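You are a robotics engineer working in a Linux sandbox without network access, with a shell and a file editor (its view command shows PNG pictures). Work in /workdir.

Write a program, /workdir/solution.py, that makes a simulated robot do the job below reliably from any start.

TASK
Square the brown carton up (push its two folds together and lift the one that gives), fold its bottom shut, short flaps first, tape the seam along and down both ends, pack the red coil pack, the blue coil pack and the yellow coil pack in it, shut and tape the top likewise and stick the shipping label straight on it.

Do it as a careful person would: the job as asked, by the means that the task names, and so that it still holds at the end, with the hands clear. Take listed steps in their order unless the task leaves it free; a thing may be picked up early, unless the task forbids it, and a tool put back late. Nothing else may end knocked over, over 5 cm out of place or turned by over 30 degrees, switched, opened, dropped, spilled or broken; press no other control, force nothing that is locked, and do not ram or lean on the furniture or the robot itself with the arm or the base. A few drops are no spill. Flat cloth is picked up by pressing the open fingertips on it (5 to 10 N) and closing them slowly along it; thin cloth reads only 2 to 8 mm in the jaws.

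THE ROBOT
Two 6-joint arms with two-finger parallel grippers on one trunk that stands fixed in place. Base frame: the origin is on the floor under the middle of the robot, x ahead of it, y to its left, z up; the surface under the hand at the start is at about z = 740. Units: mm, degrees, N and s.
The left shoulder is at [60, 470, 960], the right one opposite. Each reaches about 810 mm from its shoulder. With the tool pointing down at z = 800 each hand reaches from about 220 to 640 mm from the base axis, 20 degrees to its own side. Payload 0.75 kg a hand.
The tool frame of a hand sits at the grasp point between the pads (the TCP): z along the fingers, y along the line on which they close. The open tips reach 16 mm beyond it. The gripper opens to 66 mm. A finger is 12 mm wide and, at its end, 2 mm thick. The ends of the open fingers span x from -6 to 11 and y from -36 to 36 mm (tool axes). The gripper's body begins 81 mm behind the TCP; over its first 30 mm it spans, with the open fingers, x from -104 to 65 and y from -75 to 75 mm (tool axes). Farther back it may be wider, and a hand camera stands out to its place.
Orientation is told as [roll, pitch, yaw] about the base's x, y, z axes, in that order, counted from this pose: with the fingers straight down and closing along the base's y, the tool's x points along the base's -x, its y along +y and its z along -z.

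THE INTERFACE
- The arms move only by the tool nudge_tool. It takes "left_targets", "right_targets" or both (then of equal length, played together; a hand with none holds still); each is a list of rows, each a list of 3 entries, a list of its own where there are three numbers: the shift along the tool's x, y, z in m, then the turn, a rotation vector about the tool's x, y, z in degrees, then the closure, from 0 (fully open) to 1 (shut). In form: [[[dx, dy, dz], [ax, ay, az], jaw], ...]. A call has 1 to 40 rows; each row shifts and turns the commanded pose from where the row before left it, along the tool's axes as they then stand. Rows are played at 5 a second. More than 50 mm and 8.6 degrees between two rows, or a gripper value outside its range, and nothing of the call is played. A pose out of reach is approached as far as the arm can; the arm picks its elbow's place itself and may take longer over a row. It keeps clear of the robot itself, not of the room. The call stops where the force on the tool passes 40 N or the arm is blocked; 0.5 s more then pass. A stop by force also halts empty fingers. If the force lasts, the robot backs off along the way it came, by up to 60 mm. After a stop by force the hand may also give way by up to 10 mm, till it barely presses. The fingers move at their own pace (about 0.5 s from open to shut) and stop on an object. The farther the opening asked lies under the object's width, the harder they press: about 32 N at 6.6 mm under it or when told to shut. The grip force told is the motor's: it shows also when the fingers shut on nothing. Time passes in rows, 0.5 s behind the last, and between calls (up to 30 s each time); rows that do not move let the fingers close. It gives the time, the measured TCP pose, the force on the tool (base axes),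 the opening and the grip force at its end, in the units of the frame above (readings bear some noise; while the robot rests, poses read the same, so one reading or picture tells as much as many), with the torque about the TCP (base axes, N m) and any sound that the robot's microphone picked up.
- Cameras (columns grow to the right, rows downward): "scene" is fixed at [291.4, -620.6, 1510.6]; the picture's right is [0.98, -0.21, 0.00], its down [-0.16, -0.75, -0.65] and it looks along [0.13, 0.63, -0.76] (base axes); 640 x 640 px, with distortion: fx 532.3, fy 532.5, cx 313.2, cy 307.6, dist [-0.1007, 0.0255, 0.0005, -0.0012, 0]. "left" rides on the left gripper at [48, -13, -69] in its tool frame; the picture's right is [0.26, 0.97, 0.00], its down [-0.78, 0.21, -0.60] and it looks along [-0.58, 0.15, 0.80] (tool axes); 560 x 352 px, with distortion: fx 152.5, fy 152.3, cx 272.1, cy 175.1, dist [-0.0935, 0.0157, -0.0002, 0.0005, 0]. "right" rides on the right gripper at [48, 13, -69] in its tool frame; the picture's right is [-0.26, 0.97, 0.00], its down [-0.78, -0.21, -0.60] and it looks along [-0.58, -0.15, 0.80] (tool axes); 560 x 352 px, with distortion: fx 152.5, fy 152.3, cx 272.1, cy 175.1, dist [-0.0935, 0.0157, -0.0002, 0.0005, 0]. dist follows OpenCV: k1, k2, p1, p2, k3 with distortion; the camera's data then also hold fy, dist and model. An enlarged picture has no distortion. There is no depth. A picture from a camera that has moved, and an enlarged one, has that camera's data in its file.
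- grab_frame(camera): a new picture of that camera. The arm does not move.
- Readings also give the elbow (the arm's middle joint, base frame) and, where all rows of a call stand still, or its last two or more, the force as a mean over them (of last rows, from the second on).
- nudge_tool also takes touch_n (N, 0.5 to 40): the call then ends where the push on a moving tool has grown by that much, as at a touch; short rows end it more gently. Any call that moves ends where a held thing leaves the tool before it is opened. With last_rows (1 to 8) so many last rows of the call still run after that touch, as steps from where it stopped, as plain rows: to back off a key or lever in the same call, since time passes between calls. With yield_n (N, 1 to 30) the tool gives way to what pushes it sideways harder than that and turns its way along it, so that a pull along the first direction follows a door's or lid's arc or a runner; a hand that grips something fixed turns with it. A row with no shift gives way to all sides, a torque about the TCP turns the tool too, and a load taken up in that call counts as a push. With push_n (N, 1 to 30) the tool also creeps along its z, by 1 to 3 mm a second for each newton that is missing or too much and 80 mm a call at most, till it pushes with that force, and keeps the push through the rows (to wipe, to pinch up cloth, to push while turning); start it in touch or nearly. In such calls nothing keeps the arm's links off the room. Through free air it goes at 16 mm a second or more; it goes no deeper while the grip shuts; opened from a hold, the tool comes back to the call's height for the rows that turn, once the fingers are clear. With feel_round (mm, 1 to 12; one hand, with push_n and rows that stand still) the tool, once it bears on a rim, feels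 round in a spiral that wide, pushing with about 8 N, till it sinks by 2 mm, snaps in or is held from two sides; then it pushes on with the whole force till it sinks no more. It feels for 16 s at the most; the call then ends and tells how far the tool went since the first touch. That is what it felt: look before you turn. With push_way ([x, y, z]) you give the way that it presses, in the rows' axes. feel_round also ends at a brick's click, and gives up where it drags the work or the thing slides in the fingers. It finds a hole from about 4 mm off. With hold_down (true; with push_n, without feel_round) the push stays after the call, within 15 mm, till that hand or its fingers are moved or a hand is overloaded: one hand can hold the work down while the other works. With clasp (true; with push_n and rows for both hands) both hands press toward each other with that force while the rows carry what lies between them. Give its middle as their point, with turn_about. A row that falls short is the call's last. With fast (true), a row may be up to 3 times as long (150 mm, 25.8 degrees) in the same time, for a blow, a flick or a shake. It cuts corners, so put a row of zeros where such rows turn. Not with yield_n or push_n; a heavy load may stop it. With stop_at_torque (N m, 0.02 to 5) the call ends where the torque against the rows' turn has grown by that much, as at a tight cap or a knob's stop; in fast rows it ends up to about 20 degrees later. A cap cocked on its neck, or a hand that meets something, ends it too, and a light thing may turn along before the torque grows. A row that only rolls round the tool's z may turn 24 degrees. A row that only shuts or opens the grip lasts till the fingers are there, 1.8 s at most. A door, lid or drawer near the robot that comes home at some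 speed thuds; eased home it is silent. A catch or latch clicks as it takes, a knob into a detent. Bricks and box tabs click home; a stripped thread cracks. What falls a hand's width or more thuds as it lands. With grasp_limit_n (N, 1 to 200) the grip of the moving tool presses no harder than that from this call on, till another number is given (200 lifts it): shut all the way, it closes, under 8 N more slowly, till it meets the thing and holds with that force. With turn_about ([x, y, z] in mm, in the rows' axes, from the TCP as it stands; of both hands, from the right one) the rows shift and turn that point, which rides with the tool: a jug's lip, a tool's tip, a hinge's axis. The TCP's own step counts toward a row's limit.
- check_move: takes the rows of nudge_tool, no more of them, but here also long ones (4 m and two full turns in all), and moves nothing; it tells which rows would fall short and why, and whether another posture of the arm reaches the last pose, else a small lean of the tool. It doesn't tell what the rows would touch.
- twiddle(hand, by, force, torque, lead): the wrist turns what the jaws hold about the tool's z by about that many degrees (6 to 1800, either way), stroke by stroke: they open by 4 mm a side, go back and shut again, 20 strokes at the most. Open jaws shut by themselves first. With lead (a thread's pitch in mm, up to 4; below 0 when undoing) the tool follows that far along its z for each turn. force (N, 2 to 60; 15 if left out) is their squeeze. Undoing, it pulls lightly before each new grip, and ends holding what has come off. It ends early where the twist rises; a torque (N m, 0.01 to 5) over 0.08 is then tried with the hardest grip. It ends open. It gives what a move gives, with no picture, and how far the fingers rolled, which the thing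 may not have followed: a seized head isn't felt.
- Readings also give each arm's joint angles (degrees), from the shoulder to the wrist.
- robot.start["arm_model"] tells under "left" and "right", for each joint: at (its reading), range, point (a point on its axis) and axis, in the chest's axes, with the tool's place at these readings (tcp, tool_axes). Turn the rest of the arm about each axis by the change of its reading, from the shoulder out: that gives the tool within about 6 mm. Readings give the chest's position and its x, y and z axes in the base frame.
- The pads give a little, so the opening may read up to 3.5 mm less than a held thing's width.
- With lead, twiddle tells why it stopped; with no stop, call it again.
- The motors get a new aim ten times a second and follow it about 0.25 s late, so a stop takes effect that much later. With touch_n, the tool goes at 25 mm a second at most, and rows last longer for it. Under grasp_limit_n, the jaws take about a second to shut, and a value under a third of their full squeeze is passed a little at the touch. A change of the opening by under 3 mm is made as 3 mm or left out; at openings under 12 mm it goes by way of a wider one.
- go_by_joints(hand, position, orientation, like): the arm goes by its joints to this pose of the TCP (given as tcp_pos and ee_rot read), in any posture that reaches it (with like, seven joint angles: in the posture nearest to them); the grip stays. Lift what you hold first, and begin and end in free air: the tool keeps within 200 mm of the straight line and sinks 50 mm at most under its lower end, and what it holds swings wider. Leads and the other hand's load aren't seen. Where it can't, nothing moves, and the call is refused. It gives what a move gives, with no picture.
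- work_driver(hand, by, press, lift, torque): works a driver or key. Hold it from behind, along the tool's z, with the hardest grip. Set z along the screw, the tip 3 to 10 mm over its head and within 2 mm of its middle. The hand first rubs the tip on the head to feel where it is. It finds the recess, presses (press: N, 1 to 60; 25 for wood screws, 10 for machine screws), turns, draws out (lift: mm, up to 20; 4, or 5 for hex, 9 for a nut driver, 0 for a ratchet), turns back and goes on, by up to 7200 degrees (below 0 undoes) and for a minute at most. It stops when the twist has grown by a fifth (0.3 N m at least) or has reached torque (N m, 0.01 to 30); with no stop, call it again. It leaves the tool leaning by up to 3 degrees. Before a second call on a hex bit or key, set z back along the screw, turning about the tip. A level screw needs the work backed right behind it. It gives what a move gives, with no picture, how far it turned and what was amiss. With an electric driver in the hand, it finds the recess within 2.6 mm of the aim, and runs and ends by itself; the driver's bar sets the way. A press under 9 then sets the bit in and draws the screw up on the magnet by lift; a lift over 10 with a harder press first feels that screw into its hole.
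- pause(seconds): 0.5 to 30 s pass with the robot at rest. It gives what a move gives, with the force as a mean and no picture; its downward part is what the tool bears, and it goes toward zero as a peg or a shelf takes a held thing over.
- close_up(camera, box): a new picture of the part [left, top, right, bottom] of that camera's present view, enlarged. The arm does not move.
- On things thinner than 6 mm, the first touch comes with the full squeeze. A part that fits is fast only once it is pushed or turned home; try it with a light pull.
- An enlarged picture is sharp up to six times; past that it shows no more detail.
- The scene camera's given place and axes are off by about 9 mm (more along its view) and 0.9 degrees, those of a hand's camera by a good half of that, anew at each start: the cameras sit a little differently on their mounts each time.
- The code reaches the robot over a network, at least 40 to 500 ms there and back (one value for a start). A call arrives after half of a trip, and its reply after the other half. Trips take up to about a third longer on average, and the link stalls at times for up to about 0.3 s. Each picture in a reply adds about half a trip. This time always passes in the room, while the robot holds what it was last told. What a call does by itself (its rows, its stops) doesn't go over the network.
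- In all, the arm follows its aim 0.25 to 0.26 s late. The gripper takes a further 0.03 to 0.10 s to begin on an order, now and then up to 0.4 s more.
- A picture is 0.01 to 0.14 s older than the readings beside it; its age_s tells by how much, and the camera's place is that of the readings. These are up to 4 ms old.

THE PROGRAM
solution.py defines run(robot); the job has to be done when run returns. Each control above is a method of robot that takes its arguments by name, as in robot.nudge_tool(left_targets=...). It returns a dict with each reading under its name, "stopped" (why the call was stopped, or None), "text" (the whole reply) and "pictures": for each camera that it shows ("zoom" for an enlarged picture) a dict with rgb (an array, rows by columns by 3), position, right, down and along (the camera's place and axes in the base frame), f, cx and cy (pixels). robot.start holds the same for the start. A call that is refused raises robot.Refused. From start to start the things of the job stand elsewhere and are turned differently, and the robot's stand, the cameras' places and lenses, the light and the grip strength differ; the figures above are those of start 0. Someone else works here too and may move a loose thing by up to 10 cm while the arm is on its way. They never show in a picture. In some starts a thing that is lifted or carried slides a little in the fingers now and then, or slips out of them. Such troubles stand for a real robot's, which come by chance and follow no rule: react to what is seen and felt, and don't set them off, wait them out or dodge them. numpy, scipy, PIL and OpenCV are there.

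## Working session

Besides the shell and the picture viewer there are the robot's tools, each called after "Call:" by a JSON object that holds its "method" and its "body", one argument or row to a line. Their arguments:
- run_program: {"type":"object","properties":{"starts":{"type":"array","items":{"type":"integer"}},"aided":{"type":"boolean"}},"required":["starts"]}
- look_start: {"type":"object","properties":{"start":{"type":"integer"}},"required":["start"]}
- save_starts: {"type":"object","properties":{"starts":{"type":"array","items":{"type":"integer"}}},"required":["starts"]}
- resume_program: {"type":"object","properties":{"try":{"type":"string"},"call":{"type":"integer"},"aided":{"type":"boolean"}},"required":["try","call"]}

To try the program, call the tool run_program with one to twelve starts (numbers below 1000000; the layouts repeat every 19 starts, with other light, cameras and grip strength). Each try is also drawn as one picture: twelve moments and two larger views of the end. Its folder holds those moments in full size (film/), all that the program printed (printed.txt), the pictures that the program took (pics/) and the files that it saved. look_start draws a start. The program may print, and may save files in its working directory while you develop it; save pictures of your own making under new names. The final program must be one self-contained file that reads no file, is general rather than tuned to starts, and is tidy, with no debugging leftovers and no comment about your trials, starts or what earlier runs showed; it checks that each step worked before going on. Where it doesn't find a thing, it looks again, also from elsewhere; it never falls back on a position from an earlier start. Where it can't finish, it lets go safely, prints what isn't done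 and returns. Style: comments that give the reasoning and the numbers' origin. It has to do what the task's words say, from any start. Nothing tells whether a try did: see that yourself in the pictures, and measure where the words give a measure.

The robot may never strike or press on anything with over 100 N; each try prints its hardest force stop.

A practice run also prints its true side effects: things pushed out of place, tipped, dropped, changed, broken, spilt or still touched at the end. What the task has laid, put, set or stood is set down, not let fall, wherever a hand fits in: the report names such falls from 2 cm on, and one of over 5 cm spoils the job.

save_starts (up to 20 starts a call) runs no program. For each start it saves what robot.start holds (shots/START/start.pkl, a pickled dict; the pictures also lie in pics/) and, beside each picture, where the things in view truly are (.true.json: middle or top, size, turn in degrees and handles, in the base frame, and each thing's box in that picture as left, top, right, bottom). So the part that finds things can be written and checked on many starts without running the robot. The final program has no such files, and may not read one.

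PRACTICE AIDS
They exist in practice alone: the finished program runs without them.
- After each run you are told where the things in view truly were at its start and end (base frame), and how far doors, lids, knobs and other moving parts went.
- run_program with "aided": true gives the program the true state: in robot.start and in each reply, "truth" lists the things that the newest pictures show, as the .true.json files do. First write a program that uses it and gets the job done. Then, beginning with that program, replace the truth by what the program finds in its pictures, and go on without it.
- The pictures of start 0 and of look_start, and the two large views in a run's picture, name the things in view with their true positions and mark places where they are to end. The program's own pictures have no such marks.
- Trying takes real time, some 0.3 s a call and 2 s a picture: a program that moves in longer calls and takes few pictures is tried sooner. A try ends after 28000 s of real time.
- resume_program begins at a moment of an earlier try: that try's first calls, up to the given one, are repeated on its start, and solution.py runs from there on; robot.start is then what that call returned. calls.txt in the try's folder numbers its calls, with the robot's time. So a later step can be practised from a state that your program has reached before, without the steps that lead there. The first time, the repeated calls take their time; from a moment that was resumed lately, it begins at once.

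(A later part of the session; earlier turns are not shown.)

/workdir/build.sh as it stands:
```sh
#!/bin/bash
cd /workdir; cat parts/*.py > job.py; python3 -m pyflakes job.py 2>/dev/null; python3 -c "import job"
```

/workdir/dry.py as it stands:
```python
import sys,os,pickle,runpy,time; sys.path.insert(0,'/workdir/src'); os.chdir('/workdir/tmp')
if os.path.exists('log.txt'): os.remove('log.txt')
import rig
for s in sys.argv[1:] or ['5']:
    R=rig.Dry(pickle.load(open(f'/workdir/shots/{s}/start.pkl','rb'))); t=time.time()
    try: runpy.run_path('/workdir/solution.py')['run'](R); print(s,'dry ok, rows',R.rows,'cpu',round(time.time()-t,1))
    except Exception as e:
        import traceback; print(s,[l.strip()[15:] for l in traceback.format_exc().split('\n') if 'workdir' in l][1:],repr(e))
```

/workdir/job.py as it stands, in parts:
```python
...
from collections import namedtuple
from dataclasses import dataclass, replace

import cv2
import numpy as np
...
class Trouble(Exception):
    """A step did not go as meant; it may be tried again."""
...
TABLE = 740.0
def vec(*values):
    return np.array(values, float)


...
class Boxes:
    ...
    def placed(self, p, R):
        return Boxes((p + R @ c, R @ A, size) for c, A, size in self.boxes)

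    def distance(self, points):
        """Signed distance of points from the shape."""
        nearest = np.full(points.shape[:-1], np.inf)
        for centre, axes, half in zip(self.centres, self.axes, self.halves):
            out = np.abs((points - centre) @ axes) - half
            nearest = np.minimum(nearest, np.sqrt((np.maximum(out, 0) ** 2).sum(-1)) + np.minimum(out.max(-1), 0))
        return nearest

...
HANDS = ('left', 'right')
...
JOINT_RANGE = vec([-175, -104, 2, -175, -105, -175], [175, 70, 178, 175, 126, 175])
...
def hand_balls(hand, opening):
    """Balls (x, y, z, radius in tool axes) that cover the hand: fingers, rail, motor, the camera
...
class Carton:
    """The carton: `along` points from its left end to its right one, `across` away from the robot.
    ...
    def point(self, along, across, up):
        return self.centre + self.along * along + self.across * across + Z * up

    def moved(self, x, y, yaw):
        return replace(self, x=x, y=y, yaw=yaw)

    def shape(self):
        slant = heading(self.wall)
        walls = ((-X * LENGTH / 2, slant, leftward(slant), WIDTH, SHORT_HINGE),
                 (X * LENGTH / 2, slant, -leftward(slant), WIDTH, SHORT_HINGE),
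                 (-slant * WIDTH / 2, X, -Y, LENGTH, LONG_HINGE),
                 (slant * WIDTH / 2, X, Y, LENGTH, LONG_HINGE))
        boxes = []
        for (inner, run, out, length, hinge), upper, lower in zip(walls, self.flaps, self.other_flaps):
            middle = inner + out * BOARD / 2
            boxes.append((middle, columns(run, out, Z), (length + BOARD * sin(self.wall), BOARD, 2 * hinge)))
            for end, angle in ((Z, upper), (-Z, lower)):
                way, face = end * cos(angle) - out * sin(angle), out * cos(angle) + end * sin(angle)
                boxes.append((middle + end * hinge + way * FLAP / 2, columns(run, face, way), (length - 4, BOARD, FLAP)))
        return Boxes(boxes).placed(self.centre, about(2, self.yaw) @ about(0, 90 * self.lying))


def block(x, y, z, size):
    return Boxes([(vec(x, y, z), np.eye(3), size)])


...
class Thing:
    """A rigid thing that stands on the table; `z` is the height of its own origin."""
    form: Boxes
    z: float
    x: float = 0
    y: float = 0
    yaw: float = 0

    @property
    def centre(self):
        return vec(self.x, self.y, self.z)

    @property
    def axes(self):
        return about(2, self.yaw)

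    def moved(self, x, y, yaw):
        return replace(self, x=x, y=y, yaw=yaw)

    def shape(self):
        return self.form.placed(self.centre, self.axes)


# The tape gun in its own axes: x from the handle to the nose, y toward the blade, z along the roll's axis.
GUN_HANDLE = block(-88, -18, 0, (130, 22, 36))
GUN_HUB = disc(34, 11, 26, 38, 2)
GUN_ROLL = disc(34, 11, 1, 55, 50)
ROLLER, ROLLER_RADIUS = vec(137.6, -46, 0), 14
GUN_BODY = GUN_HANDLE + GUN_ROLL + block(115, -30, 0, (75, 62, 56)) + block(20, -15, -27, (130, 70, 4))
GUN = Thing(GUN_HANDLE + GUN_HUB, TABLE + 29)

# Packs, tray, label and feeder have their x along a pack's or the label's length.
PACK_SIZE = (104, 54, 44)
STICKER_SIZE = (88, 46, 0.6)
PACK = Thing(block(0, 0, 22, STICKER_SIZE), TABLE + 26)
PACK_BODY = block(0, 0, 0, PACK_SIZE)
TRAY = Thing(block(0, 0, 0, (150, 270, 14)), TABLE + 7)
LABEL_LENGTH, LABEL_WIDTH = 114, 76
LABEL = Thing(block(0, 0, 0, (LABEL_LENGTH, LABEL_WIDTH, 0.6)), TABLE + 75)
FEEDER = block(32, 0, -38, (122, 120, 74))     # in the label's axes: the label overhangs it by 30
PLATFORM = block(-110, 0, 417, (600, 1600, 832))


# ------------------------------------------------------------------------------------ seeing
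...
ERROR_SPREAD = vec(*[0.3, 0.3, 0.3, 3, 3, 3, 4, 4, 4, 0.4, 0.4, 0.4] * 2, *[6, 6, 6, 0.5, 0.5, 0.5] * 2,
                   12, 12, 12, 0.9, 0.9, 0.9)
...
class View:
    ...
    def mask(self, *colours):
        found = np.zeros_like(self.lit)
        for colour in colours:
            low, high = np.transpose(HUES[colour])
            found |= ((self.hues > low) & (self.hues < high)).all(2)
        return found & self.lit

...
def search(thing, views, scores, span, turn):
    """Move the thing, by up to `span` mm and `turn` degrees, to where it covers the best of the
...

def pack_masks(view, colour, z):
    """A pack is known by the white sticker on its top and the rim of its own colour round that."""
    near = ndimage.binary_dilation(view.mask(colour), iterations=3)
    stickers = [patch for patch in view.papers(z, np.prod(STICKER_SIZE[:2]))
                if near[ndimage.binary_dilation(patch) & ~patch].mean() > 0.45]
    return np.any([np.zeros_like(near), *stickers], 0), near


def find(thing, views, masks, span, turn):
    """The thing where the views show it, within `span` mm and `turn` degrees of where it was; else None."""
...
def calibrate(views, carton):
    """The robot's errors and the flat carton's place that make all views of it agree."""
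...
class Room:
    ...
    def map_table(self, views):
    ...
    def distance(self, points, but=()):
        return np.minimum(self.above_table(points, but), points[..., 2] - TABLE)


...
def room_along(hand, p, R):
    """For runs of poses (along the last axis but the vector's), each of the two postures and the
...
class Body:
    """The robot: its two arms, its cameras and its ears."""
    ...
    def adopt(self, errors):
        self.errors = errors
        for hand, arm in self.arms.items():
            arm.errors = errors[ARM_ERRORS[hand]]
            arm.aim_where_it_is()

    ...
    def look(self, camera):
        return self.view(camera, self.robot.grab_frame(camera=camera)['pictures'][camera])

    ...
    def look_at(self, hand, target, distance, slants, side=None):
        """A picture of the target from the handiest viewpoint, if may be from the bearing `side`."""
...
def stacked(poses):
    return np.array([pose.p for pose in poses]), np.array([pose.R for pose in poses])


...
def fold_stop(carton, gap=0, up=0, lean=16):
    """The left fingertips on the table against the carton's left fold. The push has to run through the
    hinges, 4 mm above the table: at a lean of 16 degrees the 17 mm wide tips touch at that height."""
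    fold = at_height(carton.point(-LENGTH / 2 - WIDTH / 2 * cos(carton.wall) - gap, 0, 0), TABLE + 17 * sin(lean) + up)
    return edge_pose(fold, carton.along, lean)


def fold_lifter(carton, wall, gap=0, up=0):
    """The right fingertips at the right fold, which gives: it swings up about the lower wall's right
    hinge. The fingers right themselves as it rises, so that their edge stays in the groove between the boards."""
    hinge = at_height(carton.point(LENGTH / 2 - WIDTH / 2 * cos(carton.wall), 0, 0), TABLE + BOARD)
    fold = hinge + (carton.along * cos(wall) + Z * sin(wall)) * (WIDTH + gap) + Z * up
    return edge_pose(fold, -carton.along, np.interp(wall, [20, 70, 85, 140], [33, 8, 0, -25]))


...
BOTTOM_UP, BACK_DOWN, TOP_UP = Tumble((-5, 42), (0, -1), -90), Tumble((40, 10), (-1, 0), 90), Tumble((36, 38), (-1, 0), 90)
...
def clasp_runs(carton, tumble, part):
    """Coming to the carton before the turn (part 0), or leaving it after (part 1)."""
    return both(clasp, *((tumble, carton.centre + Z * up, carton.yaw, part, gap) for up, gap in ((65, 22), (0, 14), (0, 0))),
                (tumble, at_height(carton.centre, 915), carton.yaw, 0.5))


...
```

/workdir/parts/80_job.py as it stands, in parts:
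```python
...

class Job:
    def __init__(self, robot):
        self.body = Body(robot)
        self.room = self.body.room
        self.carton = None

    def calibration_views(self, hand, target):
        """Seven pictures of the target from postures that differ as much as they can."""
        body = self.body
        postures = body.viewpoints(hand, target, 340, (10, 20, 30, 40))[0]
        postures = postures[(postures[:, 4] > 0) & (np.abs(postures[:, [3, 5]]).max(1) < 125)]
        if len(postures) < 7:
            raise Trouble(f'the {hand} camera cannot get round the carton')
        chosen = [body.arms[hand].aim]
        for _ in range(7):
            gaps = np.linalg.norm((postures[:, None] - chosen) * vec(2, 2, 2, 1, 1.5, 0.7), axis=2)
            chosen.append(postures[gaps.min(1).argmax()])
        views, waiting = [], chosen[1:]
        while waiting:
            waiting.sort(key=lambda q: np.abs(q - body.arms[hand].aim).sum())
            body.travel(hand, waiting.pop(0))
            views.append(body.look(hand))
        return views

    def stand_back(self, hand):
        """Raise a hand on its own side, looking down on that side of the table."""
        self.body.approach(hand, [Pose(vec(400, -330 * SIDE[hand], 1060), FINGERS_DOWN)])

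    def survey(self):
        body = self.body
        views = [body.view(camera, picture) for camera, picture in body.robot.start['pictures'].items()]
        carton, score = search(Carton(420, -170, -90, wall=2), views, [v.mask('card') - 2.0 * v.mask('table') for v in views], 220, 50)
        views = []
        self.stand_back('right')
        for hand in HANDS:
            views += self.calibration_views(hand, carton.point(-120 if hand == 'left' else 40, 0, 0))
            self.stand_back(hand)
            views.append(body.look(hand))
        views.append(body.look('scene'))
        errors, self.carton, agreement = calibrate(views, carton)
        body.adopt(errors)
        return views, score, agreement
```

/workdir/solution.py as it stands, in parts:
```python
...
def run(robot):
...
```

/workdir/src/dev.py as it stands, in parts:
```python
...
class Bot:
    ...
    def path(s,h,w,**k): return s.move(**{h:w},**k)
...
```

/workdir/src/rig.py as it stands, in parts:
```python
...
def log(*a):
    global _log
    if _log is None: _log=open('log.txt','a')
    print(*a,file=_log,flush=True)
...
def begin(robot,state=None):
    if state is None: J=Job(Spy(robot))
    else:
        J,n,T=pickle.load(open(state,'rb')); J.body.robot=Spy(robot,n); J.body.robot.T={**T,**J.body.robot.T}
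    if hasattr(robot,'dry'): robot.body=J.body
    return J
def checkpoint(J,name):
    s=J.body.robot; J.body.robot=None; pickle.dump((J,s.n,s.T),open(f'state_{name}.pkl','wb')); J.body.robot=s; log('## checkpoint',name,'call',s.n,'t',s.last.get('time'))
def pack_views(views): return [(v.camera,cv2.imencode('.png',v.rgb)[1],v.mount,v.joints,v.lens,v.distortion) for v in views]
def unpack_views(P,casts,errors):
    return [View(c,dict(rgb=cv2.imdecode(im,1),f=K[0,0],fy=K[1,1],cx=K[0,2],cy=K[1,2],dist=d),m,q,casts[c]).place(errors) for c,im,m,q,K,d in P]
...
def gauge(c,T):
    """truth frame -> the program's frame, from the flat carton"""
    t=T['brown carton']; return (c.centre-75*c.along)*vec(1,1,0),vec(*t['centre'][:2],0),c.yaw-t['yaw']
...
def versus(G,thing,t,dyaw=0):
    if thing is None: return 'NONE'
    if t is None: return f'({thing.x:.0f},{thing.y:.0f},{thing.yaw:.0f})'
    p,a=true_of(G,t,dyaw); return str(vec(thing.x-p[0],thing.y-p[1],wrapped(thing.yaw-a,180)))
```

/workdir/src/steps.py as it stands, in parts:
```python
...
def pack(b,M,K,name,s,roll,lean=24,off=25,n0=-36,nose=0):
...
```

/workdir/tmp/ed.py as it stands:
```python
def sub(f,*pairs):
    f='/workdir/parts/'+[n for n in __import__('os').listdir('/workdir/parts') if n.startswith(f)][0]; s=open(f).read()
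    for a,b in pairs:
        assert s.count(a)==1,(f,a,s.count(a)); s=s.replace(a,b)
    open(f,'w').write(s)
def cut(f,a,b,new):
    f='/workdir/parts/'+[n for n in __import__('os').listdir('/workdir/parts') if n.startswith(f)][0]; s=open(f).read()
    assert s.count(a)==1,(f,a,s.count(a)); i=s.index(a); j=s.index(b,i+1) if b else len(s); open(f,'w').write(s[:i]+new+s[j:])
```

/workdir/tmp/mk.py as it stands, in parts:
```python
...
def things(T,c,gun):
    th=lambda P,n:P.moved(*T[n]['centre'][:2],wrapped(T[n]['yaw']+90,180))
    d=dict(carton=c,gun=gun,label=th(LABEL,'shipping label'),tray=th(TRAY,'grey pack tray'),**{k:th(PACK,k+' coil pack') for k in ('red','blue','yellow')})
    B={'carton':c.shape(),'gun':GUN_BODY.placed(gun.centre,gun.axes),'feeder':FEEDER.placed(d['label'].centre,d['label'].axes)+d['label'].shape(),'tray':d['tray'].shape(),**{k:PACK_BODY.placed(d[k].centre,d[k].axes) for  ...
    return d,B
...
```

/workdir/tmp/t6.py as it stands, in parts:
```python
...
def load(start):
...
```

```bash
cd /workdir && cat tmp/pl.py tmp/mk.py tmp/lay.py tmp/t9.py tmp/show.py tmp/ed.py last.sh film.sh; ls runs | tail -8; ls shots; ls runs/068_start5 runs/068_start5/pics | head -60
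```

```text
import sys; sys.path.insert(0,'/workdir/src')
from rig import *
RO=pickle.load(open('/workdir/tmp/rooms.pkl','rb')); O=np.zeros((1,3))
held=gun_in_hand(GUN_SWING); CG=[('right',cargo_balls(GUN_BODY.placed(held.p,held.R)))]
def top(F):
    if not F: return '   none         '
    s,c=max(F,key=lambda a:a[0]-.001*abs(a[1].y+150)-.002*a[1].x); return '%3d@%3d,%4d,%3d'%(s,c.x,c.y,c.yaw)
if __name__=='__main__':
  for s,(r,d) in RO.items():
    t0=time.time(); c=d['carton']; ly=replace(c,wall=90).moved(*(c.centre-75*c.along)[:2],c.yaw); ud=Carton(0,0,-90,False); up=Carton(0,0,-90,False,other_flaps=SHUT); loose=(70,70,40,40)
    sq=[{'left':[fold_stop(c,12,60),fold_stop(c),fold_stop(c,lean=30)],'right':[fold_lifter(c,2,12,60)]+[fold_lifter(c,a) for a in range(2,137,19)]}]
    o=['sq %3d T1 %3d'%(room_for(r,sq,O)[0],room_for(r,[clasp_runs(ly,BOTTOM_UP,0)],O)[0])]
    o+=['fold',top(best_stands(r,ud,[-90],lambda c:[clasp_runs(c,BOTTOM_UP,1),*folding_runs(c)]))]
    o+=['tape',top(best_stands(r,replace(ud,flaps=loose),range(-55,-14,5),lambda c:[squeeze_runs(c),*taping_runs(c)],CG))]
    o+=['T2',top(best_stands(r,replace(ud,flaps=SHUT),[-90],lambda c:[clasp_runs(c,BACK_DOWN,0)]))]
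    o+=['T23',top(best_stands(r,Carton(0,0,-90,flaps=SHUT),[-90],lambda c:[clasp_runs(c,BACK_DOWN,1),clasp_runs(c,TOP_UP,0)]))]
    o+=['T3',top(best_stands(r,up,[-90],lambda c:[clasp_runs(c,TOP_UP,1)]))]
    o+=['top',top(best_stands(r,replace(up,flaps=loose),range(-55,-14,5),lambda c:[squeeze_runs(c),*taping_runs(c)],CG))]
    print('%2d'%s,*o,round(time.time()-t0))
"""rooms of all layouts for offline planning"""
import sys; sys.path.insert(0,'/workdir/src')
from rig import *
from lay import L
D=pickle.load(open(f'/workdir/runs/068_start5/survey.pkl','rb')); V=unpack_views(D['views'],D['casts'],ERROR_SPREAD*0); e,c,ag=calibrate(V,D['carton'])
def things(T,c,gun):
    th=lambda P,n:P.moved(*T[n]['centre'][:2],wrapped(T[n]['yaw']+90,180))
    d=dict(carton=c,gun=gun,label=th(LABEL,'shipping label'),tray=th(TRAY,'grey pack tray'),**{k:th(PACK,k+' coil pack') for k in ('red','blue','yellow')})
    B={'carton':c.shape(),'gun':GUN_BODY.placed(gun.centre,gun.axes),'feeder':FEEDER.placed(d['label'].centre,d['label'].axes)+d['label'].shape(),'tray':d['tray'].shape(),**{k:PACK_BODY.placed(d[k].centre,d[k].axes) for k in ('red','blue','yellow')}}
    return d,B
r5=Room(vec(300,-600,1600)); r5.things=things(L[5],c,GUN.moved(351,-566,-90))[1]; r5.map_table(V); out={}
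for s in range(17):
    R=Dry(pickle.load(open(f'/workdir/shots/{s}/start.pkl','rb'))); b=Body(R); vs=[b.view(k,p) for k,p in R.start['pictures'].items()]
    c,_=search(Carton(420,-170,-90,wall=2),vs,[v.mask('card')-2.*v.mask('table') for v in vs],220,50); e,c,_=calibrate(vs,c)
    gun,sc=search(GUN.moved(400,-560,-90),vs,[v.mask('red')-1.*v.mask('table') for v in vs],200,45)
    g=np.any([v.read(v.mask('table'),GRID) for v in vs],0); F=(r5.from_table<0)&(r5.from_clutter>0)
    _,dx,dy=max(((np.roll(F,(i,j),(0,1))&g).sum(),i,j) for i in range(-15,11,5) for j in range(-10,16,5))
    r=Room(vec(300,-600,1600)); r.from_table,r.from_clutter=(ndimage.shift(a,(dx,dy),order=0,mode="nearest") for a in (r5.from_table,r5.from_clutter)); d,r.things=things(L[s],c,gun); out[s]=(r,d)
    print(s,'shift',dx*10,dy*10,'edge',GRID[np.argmax(r.from_table[:,85]<0),0,0]-5,'carton',vec(c.x,c.y,c.yaw).round(),'gun',vec(gun.x,gun.y,gun.yaw).round(),round(sc,1))
pickle.dump(out,open('/workdir/tmp/rooms.pkl','wb'))
import json,glob,pickle
L={}
for s in range(19):
    T={}
    for f in glob.glob(f'/workdir/shots/{s}/pics/*.true.json'):
        d=json.load(open(f)); d=d if isinstance(d,list) else d['things']
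        for t in d: T[t['name']]=t
    L[s]=T
if __name__=='__main__':
  for s,T in L.items():
    def g(n):
        t=T.get(n); return '      -        ' if not t else '%4d %4d %4d |'%(t['centre'][0],t['centre'][1],t.get('yaw',0))
    print('%2d'%s,*[g(n) for n in ('brown carton','grey pack tray','yellow coil pack','red coil pack','shipping label','red tape gun')],[(n[:14],[int(v) for v in t['centre'][:2]]) for n,t in T.items() if not any(k in n for k in('carton','pack','label','gun')) and 'centre' in t])
import sys; sys.path.insert(0,'/workdir/src')
from rig import *
from functools import partial
ims=[]
for s in (5,14):
    D=pickle.load(open(f'/workdir/runs/068_start{s}/survey.pkl','rb')); V=unpack_views(D['views'],D['casts'],ERROR_SPREAD*0); T=D['T']
    e,c,ag=calibrate(V,D['carton']); G=gauge(c,T); t0=time.time(); room=Room(vec(300,-600,1500)); room.things['carton']=c.shape()
    gun=find(GUN.moved(400,-560,-90),V[8:],gun_masks,200,45); print('gun',versus(G,gun,T.get('red tape gun')),round(time.time()-t0,1)); room.things['gun']=GUN_BODY.placed(gun.centre,gun.axes)
    lab=find(LABEL.moved(600,-290,0),V,label_masks,200,45); print('label',versus(G,lab,T.get('shipping label'),90),round(time.time()-t0,1)); room.things['feeder']=FEEDER.placed(lab.centre,lab.axes); P=[]
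    for col in ('red','blue','yellow'):
        p=find(PACK.moved(390,220,0),V[:8]+V[-1:],partial(pack_masks,colour=col,z=788),250,45); print(col,versus(G,p,T[col+' coil pack'],90),round(time.time()-t0,1)); P.append(p)
    m=np.mean([(p.x,p.y,p.yaw) for p in P if p],0); tr=find(TRAY.moved(*m),V[:8]+V[-1:],tray_masks,60,10); print('tray',versus(G,tr,T['grey pack tray'],90)); room.things['tray']=tr.shape()
    room.map_table(V); im=np.dstack([room.from_clutter<0,room.from_table<0,sum(room.things.values(),Boxes()).distance(GRID)<1]).astype(np.uint8)*200
    for i in (0,3):
        v=V[i]; a=v.rgb.copy()
        for col in ('red','blue','yellow'): a[pack_masks(v,col,788)[0]]=(255,0,255)
        a[label_masks(v)[0]]//=2; ims.append(a)
    ims.append(cv2.resize(im[::-1,::-1],None,fx=3,fy=3,interpolation=0))
save(ims,3,w=450)
import sys; sys.path.insert(0,'/workdir')
from job import *
np.set_printoptions(precision=1,suppress=True,linewidth=200)
def save(ims,cols=2,out='/workdir/tmp/z.png',w=None):
    if w: ims=[cv2.resize(i,(w,i.shape[0]*w//i.shape[1]),interpolation=cv2.INTER_AREA) for i in ims]
    h=max(i.shape[0] for i in ims); w=max(i.shape[1] for i in ims); rows=(len(ims)+cols-1)//cols
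    W=np.zeros((h*rows,w*cols,3),np.uint8)
    for j,i in enumerate(ims): W[h*(j//cols):h*(j//cols)+i.shape[0],w*(j%cols):w*(j%cols)+i.shape[1]]=i
    cv2.imwrite(out,W[...,::-1])
def draw(v,shape=None,outl=(),k=1,col=(255,0,255),im=None):
    if im is None: im=cv2.resize(v.rgb,None,fx=k,fy=k,interpolation=cv2.INTER_CUBIC)
    if shape is not None:
      for c,A,h in zip(shape.centres,shape.axes,shape.halves):
        for i in range(3):
            if h[i]<3: continue
            for a,b in itertools.product((-1,1),(-1,1)):
                j,l=(i+1)%3,(i+2)%3; m=c+A[:,j]*h[j]*a+A[:,l]*h[l]*b
                uv=v.pixels(np.linspace(m-A[:,i]*h[i],m+A[:,i]*h[i],12)); uv=uv[(uv!=-9).all(1)]
                if len(uv)>1: cv2.polylines(im,[(((uv+.5)*k-.5)*16).astype(np.int32)],False,col,1,cv2.LINE_AA,4)
    for o in outl:
        for u in v.pixels(v.origin+o.sights[0]@v.axes.T*300): cv2.circle(im,tuple(int(a) for a in (u+.5)*k),1,(0,255,255),-1)
    return im
PAL={'table':(0,140,60),'card':(190,140,80),'red':(255,0,0),'blue':(0,0,255),'yellow':(255,255,0),'orange':(255,120,0),'grey':(200,200,200)}
def classes(v):
    im=np.zeros_like(v.rgb)
    for c,col in PAL.items(): im[v.mask(c)]=col
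    return im
def sub(f,*pairs):
    f='/workdir/parts/'+[n for n in __import__('os').listdir('/workdir/parts') if n.startswith(f)][0]; s=open(f).read()
    for a,b in pairs:
        assert s.count(a)==1,(f,a,s.count(a)); s=s.replace(a,b)
    open(f,'w').write(s)
def cut(f,a,b,new):
    f='/workdir/parts/'+[n for n in __import__('os').listdir('/workdir/parts') if n.startswith(f)][0]; s=open(f).read()
    assert s.count(a)==1,(f,a,s.count(a)); i=s.index(a); j=s.index(b,i+1) if b else len(s); open(f,'w').write(s[:i]+new+s[j:])
#!/bin/bash
# show log of the last run, make a sheet of its pictures (G = grep pattern on names)
d=$(ls -d /workdir/runs/* | tail -1); echo $d; cut -c1-${W:-330} $d/log.txt | tail -n ${N:-100}; tail -n 5 $d/printed.txt
fs=$(ls $d/pics/*.png | grep -v "/000_" | grep -E "${G:-.}" | tail -n ${P:-12}); [ -n "$fs" ] && python3 /workdir/tools.py ${1:-3} ${2:-420} $fs
#!/bin/bash
# film.sh first last [x0 y0 x1 y1]: cropped film frames of the last run -> tmp/z.png
python3 - "$@" <<'P'
import sys,glob
from PIL import Image,ImageDraw
d=sorted(glob.glob('/workdir/runs/*'))[-1]; a=[int(v) for v in sys.argv[1:]]; fs=sorted(glob.glob(d+'/film/*.png'))[a[0]:a[1]+1]; box=a[2:] or [200,70,460,330]
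w=400; h=w*(box[3]-box[1])//(box[2]-box[0]); n=min(3,len(fs)); o=Image.new('RGB',(w*n,h*((len(fs)+2)//3)))
for i,f in enumerate(fs):
    im=Image.open(f).convert('RGB').crop(box).resize((w,h),Image.LANCZOS); ImageDraw.Draw(im).text((2,2),f.split('/')[-1],fill='red'); o.paste(im,(w*(i%3),h*(i//3)))
o.save('/workdir/tmp/z.png')
P
062_start5
063_start5
064_start5
065_start5
067_start14
067_start7
068_start14
068_start5
0
1
10
11
12
13
14
15
16
17
18
19
2
24
25
27
3
33
38
4
43
44
5
52
6
7
71
8
9
runs/068_start5:
calls.txt
film
film.png
log.txt
pics
printed.txt
solution.py
state_survey.pkl
survey.pkl

runs/068_start5/pics:
000_left.json
000_left.png
000_right.json
000_right.png
000_scene.json
000_scene.png
006_left.json
006_left.png
008_left.json
008_left.png
011_left.json
011_left.png
014_left.json
014_left.png
016_left.json
016_left.png
019_left.json
019_left.png
021_left.json
021_left.png
024_left.json
024_left.png
027_right.json
027_right.png
030_right.json
030_right.png
032_right.json
032_right.png
036_right.json
036_right.png
039_right.json
039_right.png
041_right.json
041_right.png
044_right.json
044_right.png
047_right.json
047_right.png
048_scene.json
048_scene.png
```

View /workdir/start0/pics/000_scene.png

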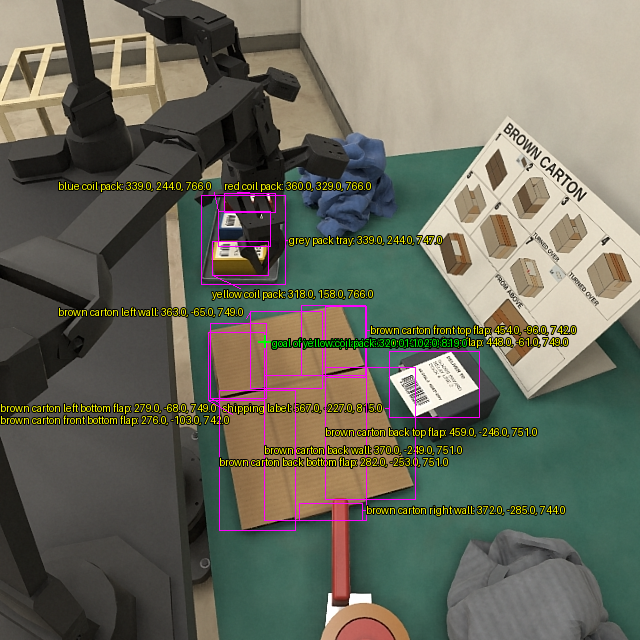

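```bash
cd /workdir && python3 tmp/lay.py | cut -c1-200 && cat > tmp/p2.py <<'E'
import sys; sys.path.insert(0,'/workdir/src')
from rig import *
RO=pickle.load(open('/workdir/tmp/rooms.pkl','rb')); O=np.zeros((1,3))
def why(r,run):
    o=[]
    for h,poses in run.items():
        q,rm=room_along(h,*stacked(poses)); k=rm.argmax(); q=q[k]
        J=np.c_[np.minimum(q-JOINT_RANGE[0],JOINT_RANGE[1]-q),q[:,2]-41.25,abs(q[:,4])-5]; i,j=np.unravel_index(J.argmin(),J.shape)
        B=hand_balls(h,66); pts=np.array([p.p+B[:,:3]@p.R.T for p in poses])
        d={n:s.distance(pts)-B[:,3] for n,s in {**r.things,'fixed':r.fixed}.items() if n!='carton'}; n=min(d,key=lambda n:d[n].min()); a,b=np.unravel_index(d[n].argmin(),d[n].shape)
        o.append('%s j%d@%d %3d (%3d) %6s p%d b%2d %3d'%(h[0],j,i,J.min(),rm.max(),n,a,b,d[n].min()))
    return ' | '.join(o)
if __name__=='__main__':
  for s,(r,d) in RO.items():
    c=d['carton']; ly=replace(c,wall=90).moved(*(c.centre-75*c.along)[:2],c.yaw)
    sq={'left':[fold_stop(c,12,60),fold_stop(c),fold_stop(c,lean=30)],'right':[fold_lifter(c,2,12,60)]+[fold_lifter(c,a) for a in range(2,137,19)]}
    print('%2d'%s,'%4d'%c.yaw,why(r,sq),' || ',why(r,clasp_runs(ly,BOTTOM_UP,0)))
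E
python3 tmp/p2.py
```

```text
 0  365 -100  -88 |  339  244 -104 |  318  158 -102 |  360  329 -102 |  567 -227  -78 |       -         []
 1  397  -78 -102 |  378  228  -97 |  367  141  -95 |  388  315  -95 |  640 -225  -85 |       -         []
 2  417 -138  -84 |  412  174 -106 |  387   90 -104 |  437  259 -105 |  619 -282  -62 |       -         []
 3       -          375  197 -103 |  354  112 -101 |  395  283 -102 |  590 -368 -100 |       -         []
 4  319  -75  -90 |  314  232  -88 |  317  144  -86 |  311  320  -86 |  533 -285  -90 |       -         [('blue work shir', [525, 338])]
 5  412 -144  -83 |  425  214  -89 |  426  126  -87 |  423  302  -88 |  619 -307  -84 |       -         [('blue work shir', [625, 288])]
 6  421  -83  -80 |  438  215  -92 |  435  127  -90 |  442  303  -91 |  673 -363  -72 |       -         [('blue work shir', [675, 238])]
 7       -          399  190  -90 |  399  102  -88 |  399  278  -89 |  633 -335  -90 |       -         []
 8  436  -61 -108 |  439  278  -89 |  439  190  -87 |  438  366  -88 |  621 -232  -60 |       -         []
 9  396  -91 -106 |  347  245  -86 |  354  157  -84 |  341  333  -84 |  561 -331 -116 |       -         [('blue work shir', [576, 338])]
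10       -          378  275   94 |  372  363   96 |  384  187   95 |  551 -264 -111 |       -         []
11  376 -105  -83 |  334  246  -75 |  356  161  -73 |  311  332  -74 |  560 -290  -83 |       -         [('blue work shir', [575, 338])]
12  388 -130 -100 |  418  214   86 |  425  302   88 |  411  126   87 |  605 -367  -87 |       -         []
13  407  -40  -97 |  347  239  -94 |  341  152  -92 |  354  327  -93 |  568 -321  -94 |       -         [('blue work shir', [576, 338])]
14  472 -173 -104 |  465  123  -96 |  455   35  -94 |  475  210  -95 |  683 -325  -75 |       -         []
15  369  -75  -90 |  349  240  -90 |  349  152  -88 |  349  328  -88 |  583 -285  -90 |       -         []
16  369  -25  -90 |  349  290  -90 |  349  202  -88 |  349  378  -89 |  583 -235  -90 |       -         [('blue work shir', [576, 388])]
17  369  -75  -90 |  349  240  -90 |  349  152  -88 |  349  328  -89 |  583 -285  -90 |       -         [('blue work shir', [576, 338])]
18  369  -25  -90 |  349  290  -90 |  349  202  -88 |  349  378  -89 |  583 -235  -90 |       -         [('blue work shir', [576, 388])]
 0  -88 l j7@2  22 ( 22) yellow p2 b 3   6 | r j6@8  23 ( 23)    gun p1 b 3 -12  ||  l j1@2  30 ( 30) yellow p1 b 3  16 | r j4@3  18 ( 18)    gun p1 b 3  30
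 1 -100 l j1@1  17 ( 17) yellow p2 b 3  -2 | r j6@8  -4 ( -4)    gun p1 b10  -7  ||  l j1@2  21 ( 21) yellow p2 b 3  17 | r j4@1  26 ( 26)    gun p1 b 4  61
 2  -84 l j1@1  13 ( 13) yellow p2 b 3  -9 | r j6@8  24 ( 24)    gun p1 b16 -10  ||  l j1@2  25 ( 25) yellow p1 b 3  16 | r j5@2  23 ( 23)    gun p1 b 3  58
 3 -111 l j6@1 -11 (-11)   tray p1 b 9  34 | r j6@8 -30 (-30)    gun p1 b10   7  ||  l j6@3 -30 (-30)   tray p2 b 3  82 | r j4@1  28 ( 28)    gun p1 b 4  76
 4  -90 l j7@2  18 ( 18) yellow p2 b 3  -9 | r j6@8  23 ( 23)    gun p1 b15 -12  ||  l j4@1  34 ( 34) yellow p1 b 3  16 | r j4@3  22 ( 22)    gun p1 b 3  47
 5  -82 l j1@1  16 ( 16) yellow p2 b 3  14 | r j6@8  25 ( 25)    gun p1 b17  52  ||  l j1@2  27 ( 27) yellow p1 b 3  20 | r j5@2  23 ( 23)    gun p1 b 3  80
 6  -79 l j7@2  21 ( 21) yellow p2 b 3  -5 | r j6@8   4 (  4)    gun p1 b 3  -1  ||  l j1@2  30 ( 30) yellow p2 b 3  19 | r j1@1  26 ( 26)    gun p1 b 2  68
 7  -89 l j1@1  16 ( 16) yellow p2 b 3  -9 | r j6@8  13 ( 13)    gun p1 b15 -13  ||  l j1@2  25 ( 25) yellow p1 b 3  16 | r j5@1  18 ( 18)    gun p1 b 3  45
 8 -107 l j6@1  10 ( 10) yellow p2 b 3  16 | r j6@8 -30 (-30)    gun p1 b 9 -12  ||  l j6@3   7 (  7) yellow p1 b 3  18 | r j4@1  29 ( 29)    gun p1 b 3  43
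 9 -105 l j1@1  15 ( 15) yellow p2 b 3  19 | r j6@8   7 (  7)    gun p1 b10  -8  ||  l j1@2  19 ( 19) yellow p1 b 3  24 | r j4@1  24 ( 24)  fixed p1 b18  66
10 -100 l j1@1  25 ( 25)    red p2 b 3  11 | r j6@8  13 ( 13)    gun p1 b 3  -7  ||  l j1@2  28 ( 28)    red p1 b 3  16 | r j4@1  24 ( 24)  fixed p1 b18  50
11  -83 l j7@2  21 ( 21) yellow p2 b 3  18 | r j6@8  22 ( 22)    gun p1 b 3  -8  ||  l j1@2  30 ( 30) yellow p1 b 3  19 | r j5@1  20 ( 20)    gun p1 b 3  41
12  -99 l j1@1  13 ( 13)    red p2 b 3   7 | r j6@8  23 ( 23)    gun p1 b 3  -6  ||  l j1@2  21 ( 21)    red p1 b 3  16 | r j4@3  22 ( 22)    gun p1 b 3  47
13  -96 l j1@1  23 ( 23) yellow p2 b 3   7 | r j6@8 -30 (-30)    gun p1 b 3   0  ||  l j1@2  25 ( 25) yellow p2 b 3  21 | r j4@1  28 ( 28)    gun p1 b 2  63
14 -103 l j6@0 -30 (-30) yellow p2 b 3  -9 | r j6@8  15 ( 15)    gun p1 b10 -10  ||  l j6@3 -30 (-30) yellow p1 b 3  16 | r j4@3  19 ( 19)    gun p1 b 4  63
15  -90 l j7@2  24 ( 24) yellow p2 b 3  -7 | r j6@8  14 ( 14)    gun p1 b15 -17  ||  l j1@2  30 ( 30) yellow p1 b 3  16 | r j4@3  21 ( 21)    gun p1 b 3  42
16  -89 l j7@2  22 ( 22) yellow p2 b 3  -9 | r j6@8 -30 (-30)    gun p1 b16 -10  ||  l j4@1  31 ( 31) yellow p1 b 3  16 | r j4@3  27 ( 27)    gun p1 b 3  49
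```

```bash
cd /workdir
cat > tmp/e1.py <<'E'
import sys; sys.path.insert(0,'/workdir/tmp')
from ed import *
sub('10',("from dataclasses import dataclass, replace\n","from dataclasses import dataclass, replace\nfrom functools import partial\n"))
sub('30',('''    """A rigid thing that stands on the table; `z` is the height of its own origin."""
    form: Boxes
    z: float
''','''    """A rigid thing on the table: `form` is the part that it is known by, `body` all that must not
    be hit, and `z` the height of its own origin."""
    form: Boxes
    body: Boxes
    z: float
'''),('''        return self.form.placed(self.centre, self.axes)
''','''        return self.form.placed(self.centre, self.axes)

    def bulk(self):
        return self.body.placed(self.centre, self.axes)
'''),('''    def shape(self):
        slant''','''    def bulk(self):
        return self.shape()

    def shape(self):
        slant'''))
cut('30','GUN_BODY = ',None,'''GUN = Thing(GUN_HANDLE + GUN_HUB,
            GUN_HANDLE + GUN_ROLL + block(115, -30, 0, (75, 62, 56)) + block(20, -15, -27, (130, 70, 4)), TABLE + 29)

# Packs, tray and label have their x along a pack's or the label's length. The label overhangs its feeder by 30.
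COLOURS = ('red', 'blue', 'yellow')
PACK_SIZE, STICKER_SIZE = (104, 54, 44), (88, 46, 0.6)
PACK = Thing(block(0, 0, 22, STICKER_SIZE), block(0, 0, 0, PACK_SIZE), TABLE + 26)
TRAY = Thing(*[block(0, 0, 0, (150, 270, 14))] * 2, TABLE + 7)
LABEL_LENGTH, LABEL_WIDTH = 114, 76
LABEL_SHEET = block(0, 0, 0, (LABEL_LENGTH, LABEL_WIDTH, 0.6))
LABEL = Thing(LABEL_SHEET, LABEL_SHEET + block(32, 0, -38, (122, 120, 74)), TABLE + 75)
PLATFORM = block(-110, 0, 417, (600, 1600, 832))

''')
sub('40',("def pack_masks(view, colour, z):","def pack_masks(view, colour, z=PACK.z + PACK_SIZE[2] / 2):"))
cut('80','class Job:','    def calibration_views','''# Each thing in the middle of the part of the table where the search for it begins, the masks that
# it is known by, and the hand on whose side it lies.
Sought = namedtuple('Sought', 'thing masks hand')
SOUGHT = {'gun': Sought(GUN.moved(400, -560, -90), gun_masks, 'right'),
          'label': Sought(LABEL.moved(600, -290, 0), label_masks, 'right'),
          **{colour: Sought(PACK.moved(390, 220, 0), partial(pack_masks, colour=colour), 'left') for colour in COLOURS},
          'tray': Sought(TRAY, tray_masks, 'left')}


class Job:
    def __init__(self, robot):
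        self.body = Body(robot)
        self.room = self.body.room
        self.things = {}

    @property
    def carton(self):
        return self.things['carton']

    def note(self, name, thing):
        self.things[name] = thing
        self.room.things[name] = thing.bulk()
        return thing

    def locate(self, name, near, span, turn, views=()):
        """Find a thing within `span` mm and `turn` degrees of `near`: in the given views, else from above,
        else from other sides and farther round."""
        _, masks, hand = SOUGHT[name]
        thing = find(near, views, masks, span, turn) if views else None
        for side, distance in ((None, 280), (0, 340), (120, 340), (240, 340)):
            if thing is None:
                view = self.body.look_at(hand, near.centre, distance, (0, 15, 30, 45), side)
                thing = find(near, [view], masks, span, turn)
                span, turn = max(span, 200), max(turn, 60)
        if thing is None:
            raise Trouble(f'the {name} is not to be seen')
        return self.note(name, thing)

''')
cut('80','    def survey(self):',None,'''    def survey(self):
        """Learn the robot's errors on the flat carton, then find the other things and the free table."""
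        body = self.body
        views = [body.view(camera, picture) for camera, picture in body.robot.start['pictures'].items()]
        self.stand_back('right')
        for _ in range(3):
            scores = [view.mask('card') - 2.0 * view.mask('table') for view in views]
            carton = search(Carton(420, -170, -90, wall=2), views, scores, 220, 50)[0]
            views = []
            for hand in HANDS:
                views += self.calibration_views(hand, carton.point(-120 if hand == 'left' else 40, 0, 0))
                self.stand_back(hand)
                views.append(body.look(hand))
            views.append(body.look('scene'))
            errors, carton, self.agreement = calibrate(views, carton)
            if np.mean(np.greater(self.agreement, 50)) > 0.85:
                break
            # The carton was moved meanwhile, or is not where it was thought to be.
            views = [body.look(camera) for camera in (*HANDS, 'scene')]
        else:
            raise Trouble('the flat carton is not to be seen')
        body.adopt(errors)
        self.note('carton', carton)
        for name in ('gun', 'label', *COLOURS):
            thing, _, hand = SOUGHT[name]
            self.locate(name, thing, 240, 45, [view for view in views if view.camera in (hand, 'scene')])
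        packs = np.mean([(pack.x, pack.y, pack.yaw) for pack in map(self.things.get, COLOURS)], 0)
        self.locate('tray', TRAY.moved(*packs), 60, 10, [view for view in views if view.camera != 'right'])
        self.room.map_table(views)
''')
E
python3 tmp/e1.py && ./build.sh && cat > solution.py <<'E'
import sys; sys.path.insert(0,'/workdir/src')
from rig import *
def run(robot):
    J=begin(robot); b=J.body; look=b.look; V=[]
    def spy(c): V.append(look(c)); return V[-1]
    b.look=spy
    try:
        J.survey(); n=len(V); t=b.robot.last.get('time')
        b.look_at('right',J.things['gun'].centre,260,(0,15,30)); b.look_at('right',J.things['label'].centre,240,(0,15,30,45)); b.look_at('left',J.things['tray'].centre,280,(0,15,30))
    except Trouble as e: log('TROUBLE',e); n=len(V); t=0
    del b.look; T=b.robot.T
    pickle.dump(dict(views=pack_views(V),n=n,casts=b.casts,errors=b.errors,things=J.things,room=J.room,T=T),open('survey.pkl','wb')); checkpoint(J,'survey')
    log('agree',vec(*J.agreement).astype(int),'n',n,'t',t)
    if T and J.things:
        G=gauge(J.carton,T); N={'gun':('red tape gun',0),'label':('shipping label',90),'tray':('grey pack tray',90),**{c:(c+' coil pack',90) for c in COLOURS}}
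        log(*[k+versus(G,J.things.get(k),T.get(t),d) for k,(t,d) in N.items()])
E
cat > tmp/t10.py <<'E'
import sys; sys.path.insert(0,'/workdir/src')
from rig import *
for s in (5,14):
    D=pickle.load(open(f'/workdir/runs/068_start{s}/survey.pkl','rb')); V=unpack_views(D['views'],D['casts'],ERROR_SPREAD*0); T=D['T']
    e,c,ag=calibrate(V,D['carton']); G=gauge(c,T); t0=time.time()
    N={'gun':('red tape gun',0),'label':('shipping label',90),**{c:(c+' coil pack',90) for c in COLOURS}}
    for k,(t,d) in N.items():
        th,m,h=SOUGHT[k]; print(k,versus(G,find(th,[v for v in V if v.camera in (h,'scene')],m,240,45),T.get(t),d),round(time.time()-t0,1))
E
python3 tmp/t10.py; python3 dry.py 5
```

```text
gun [-3.9 -3.1 -0.9] 0.2
label [-1.6 -1.1 -0.5] 0.4
red [-1.4  0.5 -1.3] 0.8
blue [-3.4  0.2 -1.1] 1.1
yellow [-1.9  0.8 -1.3] 1.4
gun [-3.4 -3.1 -0.1] 0.2
label [-1.4 -0.9 -0.7] 0.4
red [ 2.1 -3.2  0.7] 0.7
blue [ 2.9 -0.4 -0.7] 1.0
yellow [-1.   0.9 -1.1] 1.4
5 dry ok, rows 1049 cpu 7.5
```

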